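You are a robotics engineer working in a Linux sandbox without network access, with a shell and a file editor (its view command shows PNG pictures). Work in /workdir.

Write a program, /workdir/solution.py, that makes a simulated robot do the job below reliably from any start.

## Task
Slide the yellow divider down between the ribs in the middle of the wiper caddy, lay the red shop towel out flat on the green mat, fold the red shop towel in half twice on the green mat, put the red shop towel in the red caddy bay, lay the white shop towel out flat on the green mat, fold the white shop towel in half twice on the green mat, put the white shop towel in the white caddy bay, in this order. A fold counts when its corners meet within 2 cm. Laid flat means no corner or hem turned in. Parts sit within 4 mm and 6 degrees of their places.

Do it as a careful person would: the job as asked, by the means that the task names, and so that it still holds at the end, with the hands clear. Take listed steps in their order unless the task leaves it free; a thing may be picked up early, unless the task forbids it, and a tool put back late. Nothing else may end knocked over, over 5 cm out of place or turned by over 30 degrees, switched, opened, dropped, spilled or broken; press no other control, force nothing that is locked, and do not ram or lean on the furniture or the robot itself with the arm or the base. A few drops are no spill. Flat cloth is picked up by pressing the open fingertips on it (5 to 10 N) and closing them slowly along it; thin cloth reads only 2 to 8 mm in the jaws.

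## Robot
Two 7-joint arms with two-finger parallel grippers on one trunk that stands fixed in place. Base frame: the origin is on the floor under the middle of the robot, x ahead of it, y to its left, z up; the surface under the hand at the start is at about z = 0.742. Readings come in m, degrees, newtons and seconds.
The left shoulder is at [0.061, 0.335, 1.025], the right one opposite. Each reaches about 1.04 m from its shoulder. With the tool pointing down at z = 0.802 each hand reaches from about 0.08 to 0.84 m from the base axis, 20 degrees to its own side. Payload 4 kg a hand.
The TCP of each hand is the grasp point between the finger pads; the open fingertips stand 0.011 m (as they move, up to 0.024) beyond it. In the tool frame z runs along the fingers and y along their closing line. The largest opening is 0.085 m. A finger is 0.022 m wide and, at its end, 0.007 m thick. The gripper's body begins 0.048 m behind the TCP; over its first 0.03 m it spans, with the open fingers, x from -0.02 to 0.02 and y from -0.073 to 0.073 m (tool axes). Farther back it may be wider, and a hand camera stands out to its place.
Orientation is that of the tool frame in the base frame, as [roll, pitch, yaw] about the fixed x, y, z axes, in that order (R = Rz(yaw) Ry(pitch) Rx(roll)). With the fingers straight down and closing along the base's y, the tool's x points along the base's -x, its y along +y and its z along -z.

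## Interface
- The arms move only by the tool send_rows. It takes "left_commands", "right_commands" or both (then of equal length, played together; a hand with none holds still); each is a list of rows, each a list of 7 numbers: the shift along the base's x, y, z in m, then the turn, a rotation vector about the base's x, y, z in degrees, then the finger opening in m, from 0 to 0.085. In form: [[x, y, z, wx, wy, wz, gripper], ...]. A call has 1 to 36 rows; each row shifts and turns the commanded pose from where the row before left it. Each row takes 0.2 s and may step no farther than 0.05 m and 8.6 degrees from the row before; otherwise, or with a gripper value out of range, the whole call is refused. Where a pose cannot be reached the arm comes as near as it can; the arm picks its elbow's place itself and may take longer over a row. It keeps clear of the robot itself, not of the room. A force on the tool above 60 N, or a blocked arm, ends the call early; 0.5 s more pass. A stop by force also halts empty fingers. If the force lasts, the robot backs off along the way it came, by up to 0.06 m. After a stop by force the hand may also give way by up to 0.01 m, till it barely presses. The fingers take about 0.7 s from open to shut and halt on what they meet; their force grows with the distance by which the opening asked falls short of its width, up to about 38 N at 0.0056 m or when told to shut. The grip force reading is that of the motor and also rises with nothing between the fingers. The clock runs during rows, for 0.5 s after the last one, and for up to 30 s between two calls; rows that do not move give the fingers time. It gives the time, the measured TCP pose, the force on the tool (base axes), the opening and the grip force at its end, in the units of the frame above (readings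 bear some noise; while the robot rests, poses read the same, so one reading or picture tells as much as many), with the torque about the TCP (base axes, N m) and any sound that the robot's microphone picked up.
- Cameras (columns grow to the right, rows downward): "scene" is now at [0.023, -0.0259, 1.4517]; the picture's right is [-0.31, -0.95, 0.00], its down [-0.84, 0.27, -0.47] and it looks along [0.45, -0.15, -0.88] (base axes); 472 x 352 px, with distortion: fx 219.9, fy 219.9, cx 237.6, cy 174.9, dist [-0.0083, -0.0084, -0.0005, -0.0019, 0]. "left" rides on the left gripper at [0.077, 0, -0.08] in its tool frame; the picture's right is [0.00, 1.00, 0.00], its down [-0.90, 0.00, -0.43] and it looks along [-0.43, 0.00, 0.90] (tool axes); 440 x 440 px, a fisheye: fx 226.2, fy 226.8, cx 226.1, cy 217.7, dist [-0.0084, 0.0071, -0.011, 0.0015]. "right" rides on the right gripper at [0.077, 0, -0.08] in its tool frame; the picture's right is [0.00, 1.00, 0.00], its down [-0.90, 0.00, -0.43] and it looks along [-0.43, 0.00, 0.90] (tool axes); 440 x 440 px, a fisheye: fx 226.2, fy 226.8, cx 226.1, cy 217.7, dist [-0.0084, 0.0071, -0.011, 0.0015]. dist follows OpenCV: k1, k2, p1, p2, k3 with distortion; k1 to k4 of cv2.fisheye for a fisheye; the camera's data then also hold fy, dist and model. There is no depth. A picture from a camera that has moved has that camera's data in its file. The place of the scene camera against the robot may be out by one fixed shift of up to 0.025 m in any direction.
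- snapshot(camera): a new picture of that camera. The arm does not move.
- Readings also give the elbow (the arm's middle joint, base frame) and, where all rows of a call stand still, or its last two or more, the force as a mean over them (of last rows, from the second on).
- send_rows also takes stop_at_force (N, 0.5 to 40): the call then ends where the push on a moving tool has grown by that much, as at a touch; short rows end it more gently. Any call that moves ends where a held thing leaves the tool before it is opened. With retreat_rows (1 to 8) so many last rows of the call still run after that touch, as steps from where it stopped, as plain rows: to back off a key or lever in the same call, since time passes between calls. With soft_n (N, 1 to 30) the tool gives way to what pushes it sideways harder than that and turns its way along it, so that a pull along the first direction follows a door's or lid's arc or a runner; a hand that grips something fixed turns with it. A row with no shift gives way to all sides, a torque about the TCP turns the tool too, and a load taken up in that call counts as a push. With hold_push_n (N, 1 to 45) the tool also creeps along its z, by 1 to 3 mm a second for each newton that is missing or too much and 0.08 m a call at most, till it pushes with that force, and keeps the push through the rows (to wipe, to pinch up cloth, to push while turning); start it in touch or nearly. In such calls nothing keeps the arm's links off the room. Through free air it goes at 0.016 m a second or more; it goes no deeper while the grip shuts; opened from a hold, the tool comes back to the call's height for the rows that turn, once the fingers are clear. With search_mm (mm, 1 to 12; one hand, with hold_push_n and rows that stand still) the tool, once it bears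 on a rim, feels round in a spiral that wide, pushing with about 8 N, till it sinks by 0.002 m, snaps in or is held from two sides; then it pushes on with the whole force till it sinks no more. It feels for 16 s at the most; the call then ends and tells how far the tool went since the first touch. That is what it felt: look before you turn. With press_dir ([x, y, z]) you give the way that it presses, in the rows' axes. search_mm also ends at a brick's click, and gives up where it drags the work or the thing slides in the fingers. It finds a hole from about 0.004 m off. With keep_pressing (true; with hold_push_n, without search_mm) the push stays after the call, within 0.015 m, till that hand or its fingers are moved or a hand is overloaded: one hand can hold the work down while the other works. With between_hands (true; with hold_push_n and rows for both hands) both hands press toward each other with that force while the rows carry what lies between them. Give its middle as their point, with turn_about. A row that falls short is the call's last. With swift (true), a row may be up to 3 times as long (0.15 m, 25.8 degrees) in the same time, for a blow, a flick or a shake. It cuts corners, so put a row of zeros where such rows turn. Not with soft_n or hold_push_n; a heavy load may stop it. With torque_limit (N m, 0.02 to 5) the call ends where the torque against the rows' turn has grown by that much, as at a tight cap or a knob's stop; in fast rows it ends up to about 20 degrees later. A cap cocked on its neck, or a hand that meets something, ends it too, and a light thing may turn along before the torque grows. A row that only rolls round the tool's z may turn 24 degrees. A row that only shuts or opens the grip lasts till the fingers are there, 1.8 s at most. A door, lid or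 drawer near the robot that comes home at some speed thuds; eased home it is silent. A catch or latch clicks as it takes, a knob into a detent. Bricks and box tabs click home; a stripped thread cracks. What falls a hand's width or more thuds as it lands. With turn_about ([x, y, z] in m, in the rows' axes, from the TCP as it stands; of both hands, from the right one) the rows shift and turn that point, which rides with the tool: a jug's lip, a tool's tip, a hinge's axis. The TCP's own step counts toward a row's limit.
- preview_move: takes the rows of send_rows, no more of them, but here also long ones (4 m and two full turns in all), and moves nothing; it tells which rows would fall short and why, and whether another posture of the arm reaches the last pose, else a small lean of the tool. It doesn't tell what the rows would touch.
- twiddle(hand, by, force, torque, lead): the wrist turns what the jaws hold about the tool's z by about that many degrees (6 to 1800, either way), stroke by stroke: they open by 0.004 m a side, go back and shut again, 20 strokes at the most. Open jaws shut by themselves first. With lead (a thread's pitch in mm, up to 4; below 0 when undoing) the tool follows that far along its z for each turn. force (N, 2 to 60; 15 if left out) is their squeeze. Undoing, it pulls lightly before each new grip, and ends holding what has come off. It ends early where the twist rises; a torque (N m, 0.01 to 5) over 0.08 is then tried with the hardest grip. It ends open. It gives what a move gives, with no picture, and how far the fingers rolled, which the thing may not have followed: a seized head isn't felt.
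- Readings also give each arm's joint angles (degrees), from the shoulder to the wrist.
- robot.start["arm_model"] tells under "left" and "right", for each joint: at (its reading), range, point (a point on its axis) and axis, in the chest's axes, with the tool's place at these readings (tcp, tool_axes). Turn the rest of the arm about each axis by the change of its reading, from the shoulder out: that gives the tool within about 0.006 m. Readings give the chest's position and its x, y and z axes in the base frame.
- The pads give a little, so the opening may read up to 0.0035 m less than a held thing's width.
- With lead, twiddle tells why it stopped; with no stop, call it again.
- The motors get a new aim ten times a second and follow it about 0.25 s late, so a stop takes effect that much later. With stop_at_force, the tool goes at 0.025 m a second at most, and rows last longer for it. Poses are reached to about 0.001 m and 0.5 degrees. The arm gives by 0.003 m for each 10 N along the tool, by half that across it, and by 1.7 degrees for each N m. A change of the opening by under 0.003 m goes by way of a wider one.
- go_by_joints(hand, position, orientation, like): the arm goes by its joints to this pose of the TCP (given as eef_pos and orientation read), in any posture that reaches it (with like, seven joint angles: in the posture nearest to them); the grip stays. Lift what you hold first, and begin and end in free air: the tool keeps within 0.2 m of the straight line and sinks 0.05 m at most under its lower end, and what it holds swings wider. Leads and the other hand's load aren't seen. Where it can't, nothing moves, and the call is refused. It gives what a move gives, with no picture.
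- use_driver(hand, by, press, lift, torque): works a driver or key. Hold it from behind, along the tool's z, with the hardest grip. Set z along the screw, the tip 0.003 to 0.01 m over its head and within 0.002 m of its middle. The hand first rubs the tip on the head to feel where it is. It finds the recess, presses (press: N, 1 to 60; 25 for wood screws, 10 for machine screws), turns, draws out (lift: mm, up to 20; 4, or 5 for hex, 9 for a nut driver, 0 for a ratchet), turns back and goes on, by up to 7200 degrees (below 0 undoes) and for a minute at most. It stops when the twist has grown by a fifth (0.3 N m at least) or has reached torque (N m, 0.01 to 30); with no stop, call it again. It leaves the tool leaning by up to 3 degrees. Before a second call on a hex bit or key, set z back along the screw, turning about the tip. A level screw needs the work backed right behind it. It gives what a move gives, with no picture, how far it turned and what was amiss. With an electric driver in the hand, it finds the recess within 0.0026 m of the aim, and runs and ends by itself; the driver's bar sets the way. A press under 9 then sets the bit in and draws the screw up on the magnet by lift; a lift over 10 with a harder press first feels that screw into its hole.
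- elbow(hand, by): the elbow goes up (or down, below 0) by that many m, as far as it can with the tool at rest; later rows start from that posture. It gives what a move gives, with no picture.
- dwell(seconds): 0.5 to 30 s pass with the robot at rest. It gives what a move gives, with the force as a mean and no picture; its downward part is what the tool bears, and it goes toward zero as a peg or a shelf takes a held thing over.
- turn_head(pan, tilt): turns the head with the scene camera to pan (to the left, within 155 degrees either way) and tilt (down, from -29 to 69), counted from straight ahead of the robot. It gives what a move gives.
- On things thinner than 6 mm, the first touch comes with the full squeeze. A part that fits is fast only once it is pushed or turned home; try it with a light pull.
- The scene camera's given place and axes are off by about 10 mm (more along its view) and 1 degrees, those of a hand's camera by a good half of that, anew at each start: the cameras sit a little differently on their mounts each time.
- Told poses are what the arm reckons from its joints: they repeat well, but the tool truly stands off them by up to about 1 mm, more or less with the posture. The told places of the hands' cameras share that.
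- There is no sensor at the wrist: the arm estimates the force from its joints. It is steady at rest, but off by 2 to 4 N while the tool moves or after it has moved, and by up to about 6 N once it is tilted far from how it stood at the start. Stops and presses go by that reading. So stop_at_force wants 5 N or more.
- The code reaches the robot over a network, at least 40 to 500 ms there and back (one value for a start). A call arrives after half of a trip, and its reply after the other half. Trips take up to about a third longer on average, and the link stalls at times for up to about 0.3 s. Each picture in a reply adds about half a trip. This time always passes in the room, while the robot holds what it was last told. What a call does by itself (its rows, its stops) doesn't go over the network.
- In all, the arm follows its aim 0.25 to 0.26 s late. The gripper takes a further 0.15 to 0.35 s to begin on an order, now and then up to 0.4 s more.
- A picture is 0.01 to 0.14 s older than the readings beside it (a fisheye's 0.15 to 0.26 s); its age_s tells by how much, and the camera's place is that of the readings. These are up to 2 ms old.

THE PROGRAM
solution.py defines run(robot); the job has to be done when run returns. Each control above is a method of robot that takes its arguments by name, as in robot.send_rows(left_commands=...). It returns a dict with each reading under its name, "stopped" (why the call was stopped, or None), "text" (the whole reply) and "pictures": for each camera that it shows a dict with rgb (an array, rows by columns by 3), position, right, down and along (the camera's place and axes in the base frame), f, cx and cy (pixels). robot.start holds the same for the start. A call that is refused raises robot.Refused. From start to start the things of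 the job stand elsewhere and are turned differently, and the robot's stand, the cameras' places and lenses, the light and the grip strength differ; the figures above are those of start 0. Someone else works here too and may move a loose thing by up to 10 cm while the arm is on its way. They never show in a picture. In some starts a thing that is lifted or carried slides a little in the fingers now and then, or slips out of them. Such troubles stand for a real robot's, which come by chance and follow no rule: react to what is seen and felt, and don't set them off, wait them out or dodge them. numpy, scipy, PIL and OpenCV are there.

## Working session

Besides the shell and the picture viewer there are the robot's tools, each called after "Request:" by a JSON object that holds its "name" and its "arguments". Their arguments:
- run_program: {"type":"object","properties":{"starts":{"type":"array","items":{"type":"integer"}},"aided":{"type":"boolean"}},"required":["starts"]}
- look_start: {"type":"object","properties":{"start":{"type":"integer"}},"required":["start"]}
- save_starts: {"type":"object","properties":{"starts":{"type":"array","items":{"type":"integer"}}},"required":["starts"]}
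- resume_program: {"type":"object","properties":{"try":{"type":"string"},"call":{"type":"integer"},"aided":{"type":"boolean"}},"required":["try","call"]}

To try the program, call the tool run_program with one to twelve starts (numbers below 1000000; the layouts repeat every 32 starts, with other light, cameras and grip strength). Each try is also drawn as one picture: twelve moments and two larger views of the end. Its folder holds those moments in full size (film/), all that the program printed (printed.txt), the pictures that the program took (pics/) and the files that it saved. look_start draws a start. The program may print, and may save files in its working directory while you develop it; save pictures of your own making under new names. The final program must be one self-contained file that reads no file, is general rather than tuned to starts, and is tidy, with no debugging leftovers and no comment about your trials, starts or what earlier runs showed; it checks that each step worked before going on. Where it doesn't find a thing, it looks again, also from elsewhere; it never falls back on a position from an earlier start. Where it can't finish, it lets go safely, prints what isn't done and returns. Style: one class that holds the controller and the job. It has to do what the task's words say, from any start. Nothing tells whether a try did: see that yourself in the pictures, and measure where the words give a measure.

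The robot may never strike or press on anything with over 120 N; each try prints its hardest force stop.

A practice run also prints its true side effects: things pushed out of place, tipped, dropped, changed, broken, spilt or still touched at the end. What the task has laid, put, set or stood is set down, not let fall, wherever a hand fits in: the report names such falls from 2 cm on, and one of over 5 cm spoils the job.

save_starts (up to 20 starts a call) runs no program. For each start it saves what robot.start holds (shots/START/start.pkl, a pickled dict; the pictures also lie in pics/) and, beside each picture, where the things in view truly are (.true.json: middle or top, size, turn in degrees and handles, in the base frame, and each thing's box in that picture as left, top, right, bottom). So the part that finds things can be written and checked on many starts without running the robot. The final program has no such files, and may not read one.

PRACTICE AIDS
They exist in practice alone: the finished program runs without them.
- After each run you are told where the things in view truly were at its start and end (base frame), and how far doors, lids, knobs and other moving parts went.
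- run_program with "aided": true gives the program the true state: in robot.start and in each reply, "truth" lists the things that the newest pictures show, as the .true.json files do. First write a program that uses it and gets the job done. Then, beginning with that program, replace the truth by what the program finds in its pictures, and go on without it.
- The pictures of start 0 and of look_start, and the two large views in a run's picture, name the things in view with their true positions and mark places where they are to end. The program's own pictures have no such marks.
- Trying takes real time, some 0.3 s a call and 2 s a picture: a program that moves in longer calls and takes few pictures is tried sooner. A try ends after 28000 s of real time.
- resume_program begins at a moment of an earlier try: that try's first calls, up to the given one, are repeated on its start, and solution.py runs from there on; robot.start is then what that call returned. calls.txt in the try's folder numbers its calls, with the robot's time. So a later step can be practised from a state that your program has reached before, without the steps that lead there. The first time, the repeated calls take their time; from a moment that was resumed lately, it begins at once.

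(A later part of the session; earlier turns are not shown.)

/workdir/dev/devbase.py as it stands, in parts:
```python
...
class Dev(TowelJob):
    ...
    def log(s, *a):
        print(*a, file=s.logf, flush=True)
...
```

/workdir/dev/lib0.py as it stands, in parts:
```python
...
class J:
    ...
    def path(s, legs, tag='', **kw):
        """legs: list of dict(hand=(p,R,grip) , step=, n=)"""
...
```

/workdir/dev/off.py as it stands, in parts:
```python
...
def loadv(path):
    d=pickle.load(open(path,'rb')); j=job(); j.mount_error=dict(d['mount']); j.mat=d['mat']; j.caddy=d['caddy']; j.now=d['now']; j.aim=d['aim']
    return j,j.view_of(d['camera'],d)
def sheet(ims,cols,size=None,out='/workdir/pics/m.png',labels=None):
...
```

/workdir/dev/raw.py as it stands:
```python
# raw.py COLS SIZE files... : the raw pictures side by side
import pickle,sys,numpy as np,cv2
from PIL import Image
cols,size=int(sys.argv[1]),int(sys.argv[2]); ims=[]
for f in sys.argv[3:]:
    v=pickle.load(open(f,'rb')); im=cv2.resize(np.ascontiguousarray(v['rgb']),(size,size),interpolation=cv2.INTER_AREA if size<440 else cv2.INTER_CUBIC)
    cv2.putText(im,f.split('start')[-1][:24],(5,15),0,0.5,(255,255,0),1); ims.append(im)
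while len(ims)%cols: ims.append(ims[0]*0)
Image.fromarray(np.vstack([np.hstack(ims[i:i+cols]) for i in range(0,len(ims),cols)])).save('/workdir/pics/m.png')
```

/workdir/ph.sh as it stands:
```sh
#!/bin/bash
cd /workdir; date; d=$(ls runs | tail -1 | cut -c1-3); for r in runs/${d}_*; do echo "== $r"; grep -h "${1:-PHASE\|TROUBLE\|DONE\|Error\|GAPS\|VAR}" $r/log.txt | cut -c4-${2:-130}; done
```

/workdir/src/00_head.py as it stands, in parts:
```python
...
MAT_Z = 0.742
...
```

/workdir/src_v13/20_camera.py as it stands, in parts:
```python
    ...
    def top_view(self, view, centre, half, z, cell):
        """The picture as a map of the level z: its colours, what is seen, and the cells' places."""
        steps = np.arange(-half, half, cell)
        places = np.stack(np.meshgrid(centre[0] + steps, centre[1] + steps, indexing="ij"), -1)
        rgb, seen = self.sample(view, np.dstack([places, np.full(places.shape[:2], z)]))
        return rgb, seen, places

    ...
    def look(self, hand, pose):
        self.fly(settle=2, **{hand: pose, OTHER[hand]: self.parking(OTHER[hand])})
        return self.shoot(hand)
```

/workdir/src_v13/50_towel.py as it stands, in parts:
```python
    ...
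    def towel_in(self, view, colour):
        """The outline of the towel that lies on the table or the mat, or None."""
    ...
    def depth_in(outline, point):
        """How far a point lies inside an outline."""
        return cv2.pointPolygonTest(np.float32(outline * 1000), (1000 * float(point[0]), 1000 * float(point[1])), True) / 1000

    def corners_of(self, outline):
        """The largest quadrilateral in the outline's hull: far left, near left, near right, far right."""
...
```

```bash
cd /workdir && ./ph.sh 'ST \|Error\|PHASE' 170
```

```text
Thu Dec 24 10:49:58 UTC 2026
== runs/088_start1
PHASE flat red t 0 sides [302. 294. 292. 300.] diag [426. 414.] z [1. 1. 1. 4.] top 0.75 open 0.99
ST pinched    t 195.5 N 0.2 F 9.2 x [-121.  140.  120. -141.] y [-151. -139.  157.  151.] z [1. 1. 4. 1.] F [-0.1 -0.6 -0.6]
ST lifted     t 198.3 N 10.4 F 2.9 x [ -1.   8.   4. -11.] y [-140. -142.  148.  161.] z [12. 15. 18. 14.] F [-0.2 -2.7 -1. ]
ST hang       t 201.8 N 9.0 F 1.5 x [-8.  5.  6. -3.] y [-141. -144.  147.  159.] z [24. 27. 28. 23.] F [-2.1 -4.1  0.7]
ST hang+2     t 204.6 N 9.0 F 1.5 x [-9.  5.  6. -3.] y [-141. -144.  147.  159.] z [24. 27. 28. 23.] F [-1.9 -4.1  0.6]
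ST touch      t 206.6 N 9.1 F 1.1 x [22. 25. 24. 21.] y [-141. -144.  147.  160.] z [-1. -1. -1. -1.] F [ 0.6 -4.4 -0.6]
ST half       t 208.9 N 9.4 F 2.4 x [95. 98. 95. 93.] y [-141. -143.  147.  159.] z [0. 0. 5. 1.] F [-0.8 -3.7  1.7]
ST low        t 211.1 N 9.9 F 2.9 x [127. 126. 124. 124.] y [-141. -144.  149.  160.] z [1. 1. 5. 1.] F [-0.1 -2.7 -1.1]
ST laid       t 212.9 N 10.3 F 2.3 x [135. 132. 130. 132.] y [-140. -144.  149.  161.] z [1. 1. 5. 1.] F [-0.3 -3.2  0.7]
ST hang2      t 216.8 N 9.7 F 0.7 x [ 2. 14. 14.  4.] y [-141. -145.  146.  160.] z [22. 28. 27. 24.] F [-0.8 -2.9  0.2]
ST slack      t 218.2 N 9.2 F -0.3 x [-8.  6. 23. 15.] y [-140. -147.  147.  159.] z [25. 24. 29. 22.] F [-0.7  0.8  0.6]
ST touch      t 220.6 N 8.7 F 0.2 x [10. 25. 26. 20.] y [-142. -148.  148.  159.] z [1. 1. 1. 1.] F [0.9 0.7 0.2]
ST half       t 222.9 N 9.1 F 0.6 x [72. 87. 86. 80.] y [-141. -146.  148.  160.] z [1. 1. 5. 1.] F [0.1 0.6 0.2]
ST laid       t 227.3 N 9.2 F 2.2 x [121. 134. 130. 127.] y [-141. -146.  151.  160.] z [1. 1. 4. 1.] F [-0.1 -1.1 -0.1]
```

```bash
cd /workdir && cat > dev/f2v.py <<'E'
import sys; sys.path.insert(0,'/workdir/dev')
from off import *
import re
ims=[];lab=[]
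tag=sys.argv[2] if len(sys.argv)>2 else 'F2'
for d in sorted(glob.glob('runs/%s_*'%sys.argv[1])):
    for l in open(d+'/log.txt'):
        m=re.match(r'\[(\d+)\] shoot (\w+) look',l)
        if m: n=m
        m=re.match(r'\s+TRUTH seen (\w+)',l)
        if m: c=m.group(1)
        if 'PHASE '+tag in l:
            j,v=loadv(glob.glob(d+'/v%04d_*look*.pkl'%int(n.group(1)))[0])
            a=np.array(v['truth'][c+' shop towel']['own_corners']); m=a.mean(axis=0)[:2]-[0.06,0.065]
            half=0.12; cell=0.24/360
            rgb,seen,pl=j.top_view(v,m,half,MAT_Z+0.005,cell)
            im=np.ascontiguousarray(np.clip(rgb[::-1,::-1]*(1.3 if c=='red' else 0.85),0,255).astype(np.uint8)); size=im.shape[0]
            def px(p): return (int(round(size-1-(p[1]-m[1]+half)/cell)),int(round(size-1-(p[0]-m[0]+half)/cell)))
            for p in a: cv2.circle(im,px(p),2,(0,0,255),-1)
            ims.append(im); lab.append(d[9:]+' '+l.split()[3])
sheet(ims,4 if len(ims)<13 else 6,size=None if len(ims)<13 else 260,labels=lab)
E
python3 dev/f2v.py 087
```

```text
(no output)
```

View /workdir/pics/m.png

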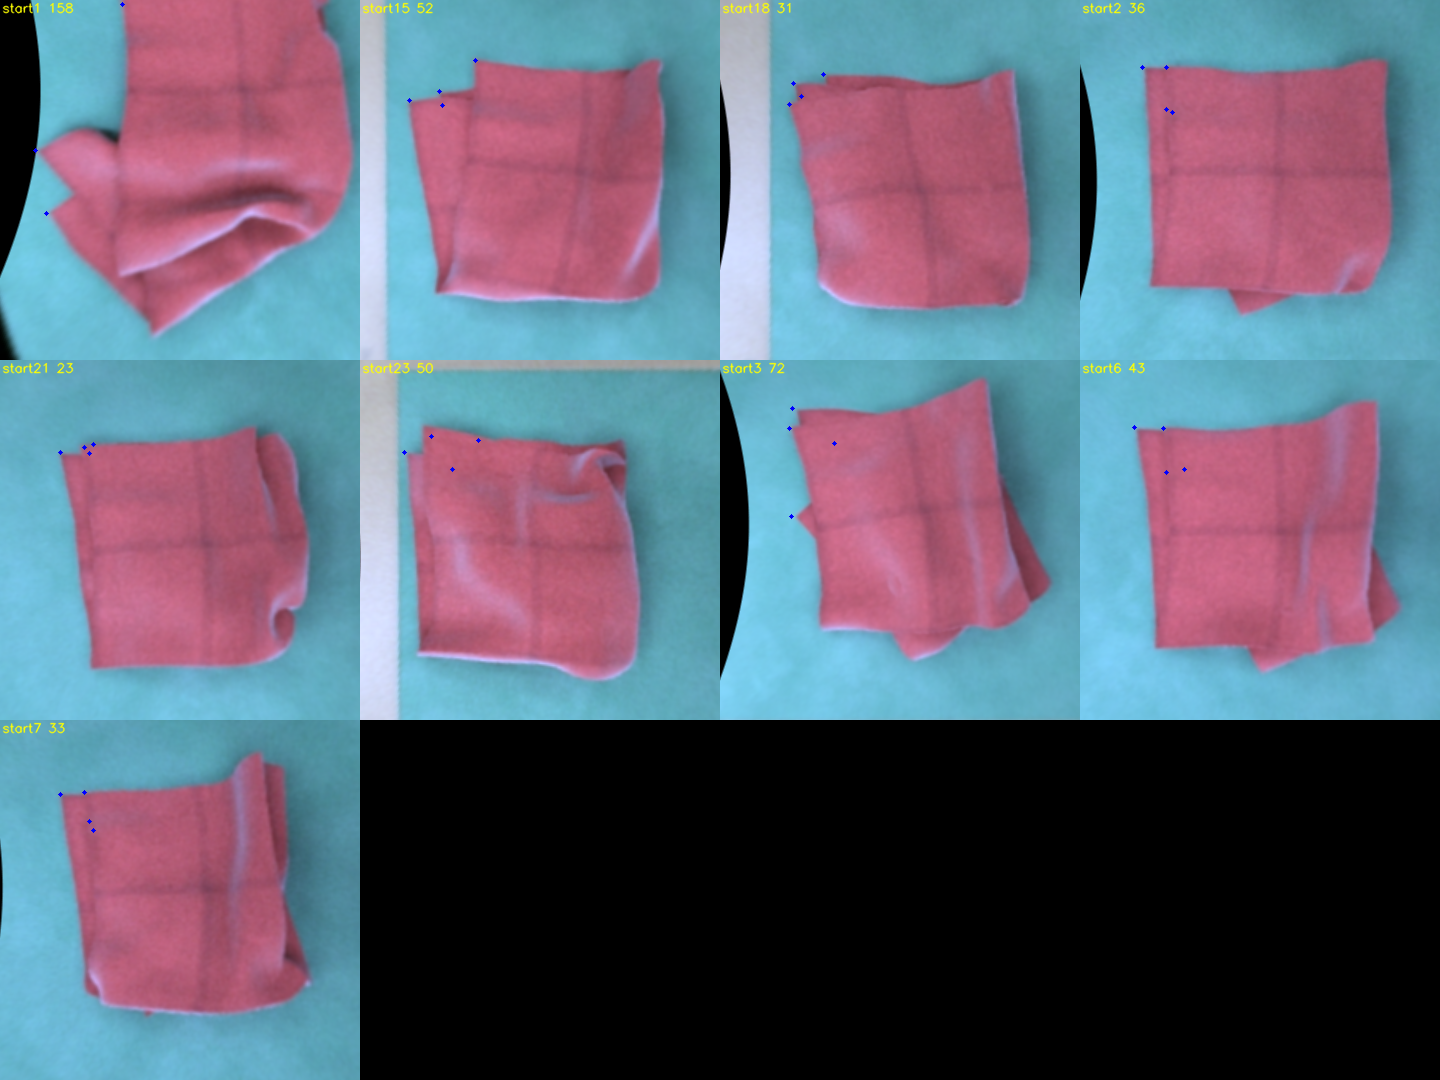

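```bash
cd /workdir && fs=""; for s in 2 3 6 7 21 18; do n=$(grep -B1 "PHASE hanging" runs/087_start$s/log.txt | head -1 | sed -E 's/\[([0-9]+)\].*/\1/'); p=$(grep -B1 "PHASE pinched" runs/087_start$s/log.txt | grep shoot | tail -1 | sed -E 's/\[([0-9]+)\].*/\1/'); fs="$fs $(ls runs/087_start$s/v$(printf %04d $p)*) $(ls runs/087_start$s/v$(printf %04d $n)*)"; done; python3 dev/raw.py 4 380 $fs
```

```text
(no output)
```

View /workdir/pics/m.png

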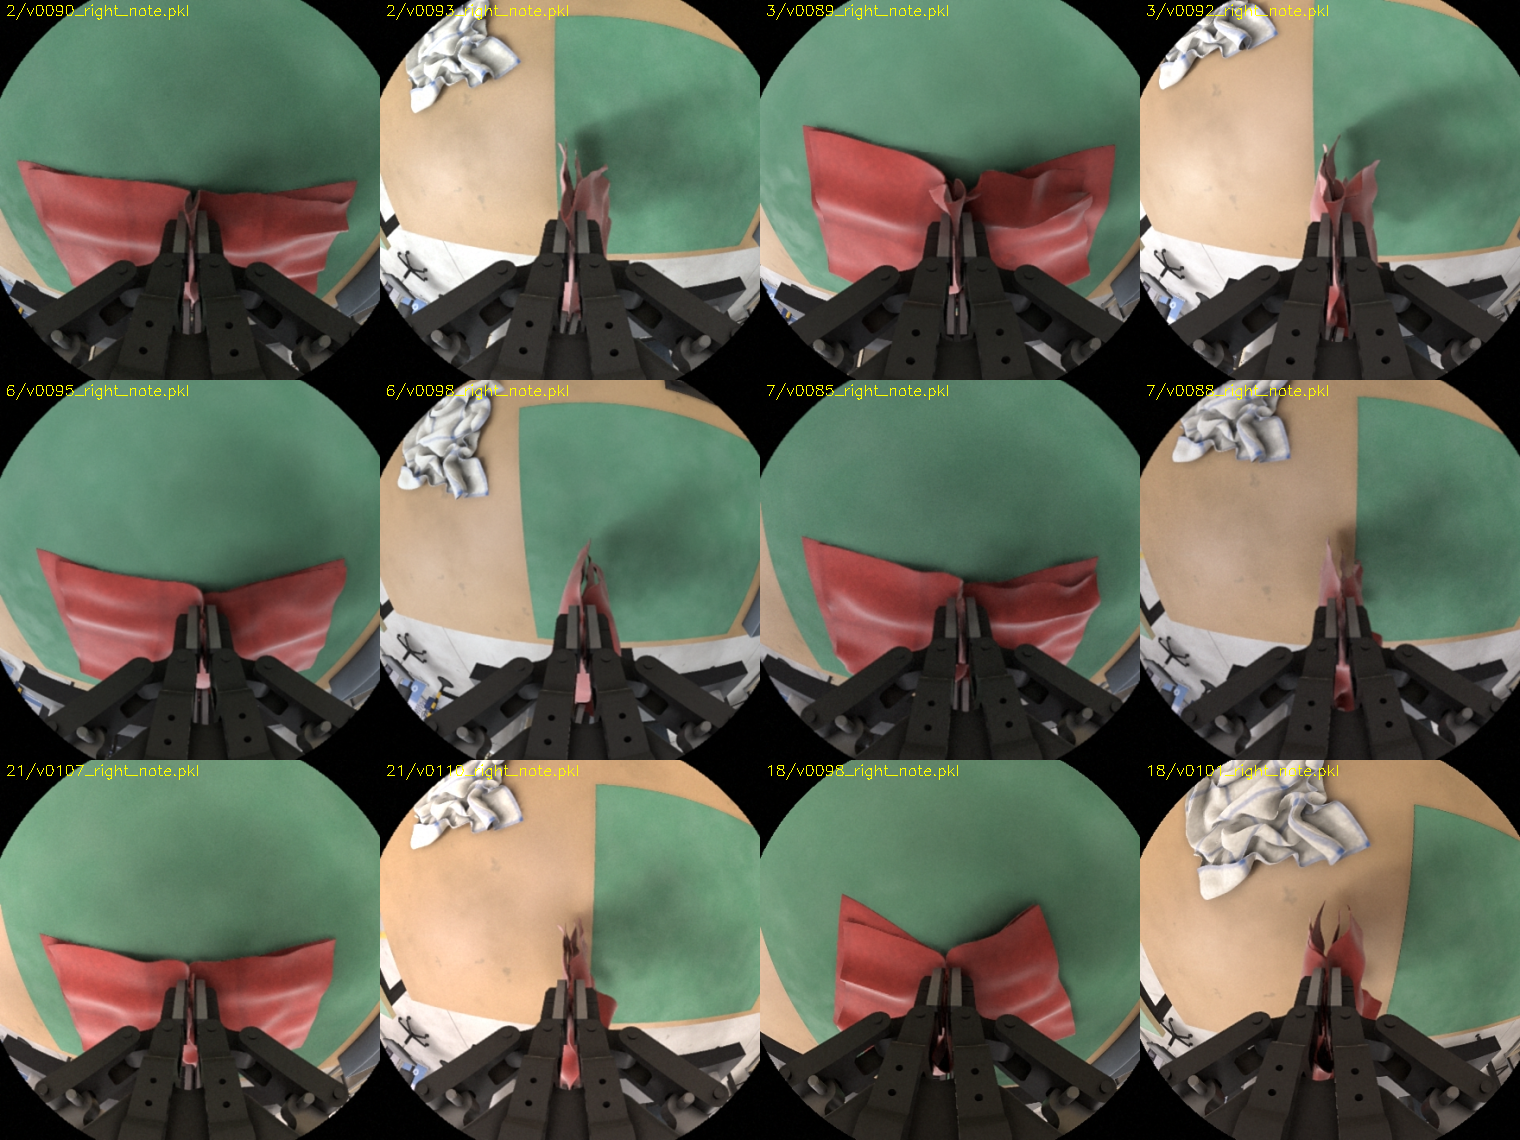

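```bash
cd /workdir && cat > dev/bow.py <<'E'
import sys; sys.path.insert(0,'/workdir/dev')
from off import *
import re
ims=[];lab=[]
for d in sorted(glob.glob('runs/083*')+glob.glob('runs/087*')):
    for l in open(d+'/log.txt'):
        m=re.match(r'\[(\d+)\] shoot (\w+) look',l)
        if m: n=m
        if 'PHASE flat' in l:
            c=l.split()[2]
            j,v=loadv(glob.glob(d+'/v%04d_*look.pkl'%int(n.group(1)))[0]); o=j.towel_in(v,c)
            a=np.array(v['truth'][c+' shop towel']['own_corners']); m=a.mean(axis=0); order=list(np.argsort(np.arctan2(a[:,1]-m[1],a[:,0]-m[0])))
            cs=j.corners_of(o); out=[]
            for k in range(4):
                p,q=cs[k],cs[(k+1)%4]
                out.append([round(1000*j.depth_in(o,p+s*(q-p))) for s in (0.15,0.33,0.5,0.67,0.85)])
            dg=1000*(np.linalg.norm(cs[0]-cs[2])-np.linalg.norm(cs[1]-cs[3])); a=a[order]
            print(d[5:].ljust(12),c.ljust(5),''.join(map(str,order)),'left,near,right,far',out,'diag %.0f true %.0f'%(dg,1000*(np.linalg.norm(a[0]-a[2])-np.linalg.norm(a[1]-a[3]))))
            if c=='white' or (d[5:8]=='087' and len(ims)<8):
                half=0.18; cell=0.001
                rgb,seen,pl=j.top_view(v,m,half,MAT_Z+0.002,cell)
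                im=np.ascontiguousarray(np.clip(rgb[::-1,::-1]*(1.3 if c=='red' else 0.85),0,255).astype(np.uint8)); size=im.shape[0]
                def px(p): return (int(round(size-1-(p[1]-m[1]+half)/cell)),int(round(size-1-(p[0]-m[0]+half)/cell)))
                for p in a: cv2.circle(im,px(p),2,(0,0,255),-1)
                ims.append(im); lab.append(d[5:])
sheet(ims,4,labels=lab)
E
python3 dev/bow.py
```

```text
083_start0   red   1230 left,near,right,far [[-9, -8, -4, -3, 0], [-6, -10, -7, -7, -2], [1, 4, 8, 6, 2], [1, 4, 11, 8, 5]] diag -3 true -4
083_start0   white 0123 left,near,right,far [[-6, -1, 6, 3, 3], [-2, -4, 2, 3, 1], [2, -1, -3, -4, -1], [-1, 1, 6, 6, 5]] diag -5 true -5
083_start1   red   1230 left,near,right,far [[-2, -8, -6, -6, -3], [-5, -10, -8, -8, -2], [-1, 1, 3, 2, -1], [3, 5, 9, 8, 4]] diag 12 true 11
083_start1   white 0123 left,near,right,far [[-1, 2, 8, 4, 4], [-3, -7, -6, -6, -4], [-3, -10, -9, -8, -2], [1, 1, 5, 3, 1]] diag -8 true -8
083_start14  red   1230 left,near,right,far [[-2, -5, -3, -3, 0], [-4, -9, -7, -7, -2], [1, 3, 8, 6, 0], [4, 7, 11, 9, 6]] diag -5 true -7
083_start15  red   1230 left,near,right,far [[-4, -9, -6, -5, -1], [-5, -10, -7, -7, -2], [2, 5, 8, 2, -5], [2, 4, 9, 6, 3]] diag -6 true -4
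083_start15  white 0123 left,near,right,far [[-1, 2, 8, 4, 3], [-5, -8, -6, -5, -4], [-3, -10, -10, -9, -4], [-2, 0, 6, 4, 2]] diag -7 true -3
083_start18  red   1230 left,near,right,far [[-3, -7, -5, -4, -2], [-5, -10, -7, -8, -2], [0, 1, 5, 2, -1], [0, 1, 7, 4, 3]] diag 11 true 9
083_start2   red   1230 left,near,right,far [[0, -3, -1, -1, 0], [-3, -7, -5, -5, -1], [-1, 1, 4, 3, 3], [1, 5, 9, 5, 1]] diag -9 true -11
083_start21  red   1230 left,near,right,far [[-2, -4, -1, -1, 1], [-6, -10, -7, -7, -2], [1, 3, 9, 8, 5], [0, 1, 6, 5, 3]] diag -9 true -13
083_start23  red   1230 left,near,right,far [[-2, -5, -3, -3, 0], [-4, -9, -7, -9, -5], [4, 5, 9, 6, 2], [1, 4, 9, 5, 2]] diag -7 true -7
083_start3   red   1230 left,near,right,far [[-3, -8, -7, -7, -2], [-5, -9, -7, -7, 0], [0, 0, 3, 3, 1], [-2, 1, 6, 4, 3]] diag 10 true 7
083_start6   red   1230 left,near,right,far [[-3, -3, -1, -1, 1], [-4, -9, -6, -6, -1], [1, 4, 8, 8, 2], [3, 7, 11, 7, 1]] diag -11 true -15
083_start9   red   1230 left,near,right,far [[-5, -9, -7, -6, -4], [-4, -10, -8, -9, -3], [0, 2, 6, 5, 2], [1, 2, 7, 4, 1]] diag 12 true 10
083_start9   white 0123 left,near,right,far [[2, 3, 9, 6, 2], [-4, -6, -4, -3, -1], [-4, -9, -9, -9, -2], [0, 2, 5, 4, 2]] diag 8 true 11
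087_start0   red   1230 left,near,right,far [[1, -5, -3, -2, 1], [-4, -9, -6, -6, -1], [1, 5, 9, 6, 4], [0, 3, 7, 4, 1]] diag -9 true -9
087_start1   red   1230 left,near,right,far [[-1, -4, -2, -4, -2], [-5, -9, -6, -7, -1], [0, 3, 7, 6, 6], [0, -2, -1, -2, 0]] diag 4 true 3
087_start15  red   1230 left,near,right,far [[-2, -3, 0, 0, 1], [-4, -4, -4, -7, -1], [-2, -2, 2, 0, -4], [6, 7, 11, 6, 1]] diag -1 true -5
087_start18  red   1230 left,near,right,far [[-2, -7, -5, -4, -2], [-4, -9, -7, -7, -1], [0, 0, 5, 3, -1], [1, 3, 8, 5, 2]] diag 10 true 7
087_start2   red   1230 left,near,right,far [[-3, -4, -2, -1, 0], [-3, -8, -6, -7, -3], [1, 4, 8, 5, 4], [4, 9, 12, 6, 0]] diag -5 true -5
087_start21  red   1230 left,near,right,far [[-2, -4, -1, -1, -4], [-4, -7, -4, -3, 2], [0, 1, 3, 2, 0], [1, 2, 8, 4, 1]] diag -10 true -13
087_start23  red   1230 left,near,right,far [[-4, -6, -3, -1, 0], [-6, -11, -8, -8, -3], [1, 3, 8, 7, 4], [0, 2, 6, 2, 1]] diag -9 true -14
087_start3   red   1230 left,near,right,far [[-5, -9, -6, -6, -1], [-3, -8, -5, -6, -2], [2, 6, 10, 7, 2], [5, 7, 12, 8, 3]] diag 2 true -0
087_start6   red   1230 left,near,right,far [[-3, -6, -4, -4, -2], [-7, -12, -10, -10, -5], [3, 6, 10, 9, 1], [5, 8, 13, 9, 2]] diag -12 true -12
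087_start7   red   1230 left,near,right,far [[-6, -8, -5, -5, 0], [-4, -9, -6, -6, 0], [0, 4, 9, 9, 5], [3, 7, 12, 8, 4]] diag -9 true -8
087_start9   red   1230 left,near,right,far [[-5, -6, -5, -4, 0], [-5, -10, -7, -8, -3], [1, 5, 8, 6, 3], [-1, 1, 8, 6, 0]] diag -8 true -7
```

View /workdir/pics/m.png

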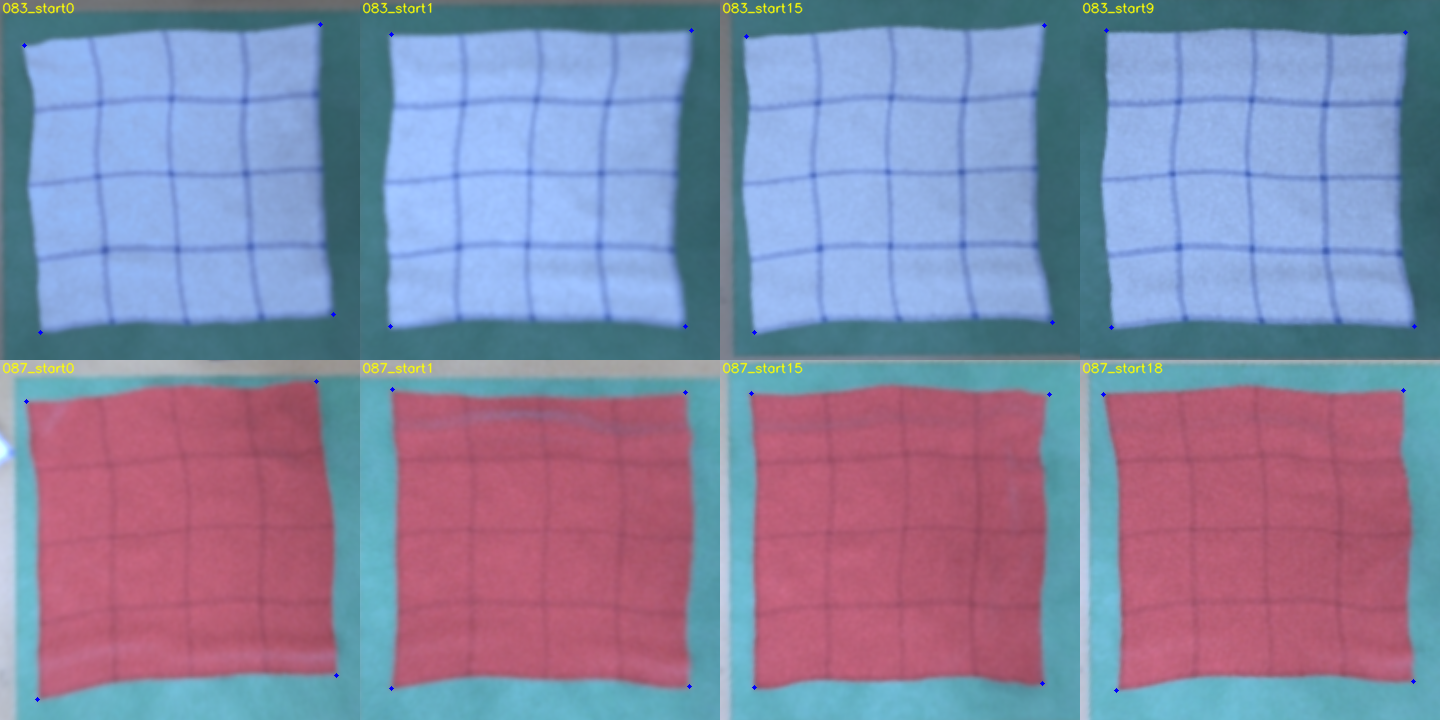

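```bash
cd /workdir && for v in 7 8 9 10; do echo "== v$v"; sed -n '/def fold_again/,/# ---/p' src_v$v/70_fold.py | cut -c1-170; grep -n "FOLD\b\|_FOLD =\|INSET\|RIDGE" src_v$v/00_head.py; done; for b in 059 063 070 072; do echo == $b; grep -h "^SECOND_FOLD\|^HEM_\|^FIRST_FOLD\|^F2_\|vary(\|^setup(" $(ls -d runs/${b}_* | head -1)/solution.py | cut -c1-260; done
```

```text
== v7
    def fold_again(self, colour, outline):
        """Halves the strip into a square whose new crease faces the caddy."""
        far_left, near_left, near_right, far_right = self.corners_of(outline)
        crease = self.on_mat(np.clip(0.537 - self.mat[0], -0.08, 0.08), np.clip(-0.11 - self.mat[1], -0.13, 0.045))
        ends = (near_left + near_right) / 2, (far_left + far_right) / 2
        place = self.halve(colour, outline, ends, crease, self.mat[2] + 180, **SECOND_FOLD)
        return self.locate_towel(colour, place, 0.22)

    # ------------------------------------------------------------------ stowing
38:FIRST_FOLD = {"push": 8.0, "inset": 0.014, "flip": 0.0, "leans": (0.0, 0.0)}
39:SECOND_FOLD = {"push": 12.0, "inset": 0.008, "flip": 180.0, "leans": (21.0, 15.0)}
== v8
    def fold_again(self, colour, outline):
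        """Halves the strip into a square whose new crease faces the caddy."""
        far_left, _, _, far_right = self.corners_of(outline)
        crease = self.on_mat(np.clip(0.537 - self.mat[0], -0.08, 0.08), np.clip(-0.11 - self.mat[1], -0.13, 0.045))
        hem = (far_left + far_right) / 2
        ends = hem + TOWEL_SIDE / 2 * self.unit(self.bearing(far_left - far_right) + 90), hem
        place = self.halve(colour, outline, ends, crease, self.mat[2] + 180, **SECOND_FOLD)
        return self.locate_towel(colour, place, 0.22)

    # ------------------------------------------------------------------ stowing
38:FIRST_FOLD = {"push": 8.0, "inset": 0.014, "flip": 0.0, "leans": (0.0, 0.0), "layered": False}
39:SECOND_FOLD = {"push": 12.0, "inset": 0.008, "flip": 180.0, "leans": (21.0, 15.0), "layered": True}
== v9
    def fold_again(self, colour, outline):
        """Halves the strip into a square whose new crease faces the caddy."""
        far_left, near_left, near_right, far_right = self.corners_of(outline)
        crease = self.on_mat(np.clip(0.537 - self.mat[0], -0.08, 0.08), np.clip(-0.11 - self.mat[1], -0.13, 0.045))
        lying = self.nearest_turn(self.bearing(far_left + near_left - far_right - near_right) + 90, 180.0)
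        hem = (far_left + far_right) / 2 + F2_OFFSET * self.unit(lying - 90)
        fold = (near_left + near_right) / 2 + F2_OFFSET * self.unit(lying - 90)
        self.scoop("left", colour, outline, fold, lying, **CREASE_SCOOP)
        tip = self.tip_of(self.aim["left"])
        self.carry({"left": self.reach("left", [*tip[:2], TOUCH_Z + 0.003], lying - 90, 0.0, F2_LEANS[0] * self.unit(lying))})
        self.scoop("right", colour, outline, hem, lying - 180, **HEM_SCOOP)
        place = self.halve(lying, crease, self.mat[2] + 180, -180.0, F2_LEANS, F2_DROP)
        return self.locate_towel(colour, place, 0.22)

    # ------------------------------------------------------------------ stowing
== v10
    def fold_again(self, colour, outline):
        """Halves the strip into a square whose new crease faces the caddy. A pinch leaves a flat
        lower layer behind, so the left hand first lifts the fold, which rucks both layers up."""
        far_left, near_left, near_right, far_right = self.corners_of(outline)
        crease = self.on_mat(np.clip(0.537 - self.mat[0], -0.08, 0.08), np.clip(-0.11 - self.mat[1], -0.13, 0.045))
        lying = self.nearest_turn(self.bearing(far_left + near_left - far_right - near_right) + 90, 180.0)
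        inward = self.unit(lying)
        fold = (near_left + near_right) / 2 + F2_OFFSET[0] * self.unit(lying - 90)
        hem = (far_left + far_right) / 2 + F2_OFFSET[1] * self.unit(lying - 90)
        fold += (self.depth_in(outline, fold) - CREASE_INSET) * inward

        def at_hem(height=0.0):
            grasp = self.touching("right", hem + HEM_INSET * inward, [lying - 360], F2_GAP)
            return {"right": self.altered(grasp, by=[0.0, 0.0, height])}

        self.set_on(colour, outline, {"left": self.touching("left", fold, [lying - 180], F2_GAP, -F2_LEANS[0])}, at_hem(0.06))
        self.squeeze(["left"], 8.0)
        self.carry({"left": self.altered(self.aim["left"], by=[*(RIDGE[1] * inward), RIDGE[0]]), "step": 0.012}, {"rows": 1})
        hem = self.hem_seen(colour, hem, inward)
        self.move({**at_hem(0.012), "step": 0.02}, {**at_hem(), "step": 0.006})
        self.squeeze(["right"], F2_PUSH)
        place = self.halve(lying, crease, self.mat[2] + 180, -270.0, F2_LEANS, (TOWEL_SIDE - F2_GAP) / 2)
        return self.locate_towel(colour, place, 0.22)

    # ------------------------------------------------------------------ stowing
42:CREASE_INSET = 0.01
43:HEM_INSET = 0.012
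44:RIDGE = (0.045, 0.0)
== 059
== 063
== 070
FIRST_FOLD = {"push": 8.0, "insets": (0.014, 0.014), "flip": 0.0, "lean": 0.0}
SECOND_FOLD = {"push": 26.0, "insets": (0.02, 0.017), "flip": 180.0, "lean": 21.0}
def vary(j, **choices):
        if choices: vary(s, **choices)
setup()
== 072
FIRST_FOLD = {"push": 8.0, "inset": 0.014, "flip": 0.0, "leans": (0.0, 0.0), "layered": False}
SECOND_FOLD = {"push": 12.0, "inset": 0.008, "flip": 180.0, "leans": (21.0, 15.0), "layered": True}
def vary(j, **choices):
        if choices: vary(s, **choices)
setup()
```

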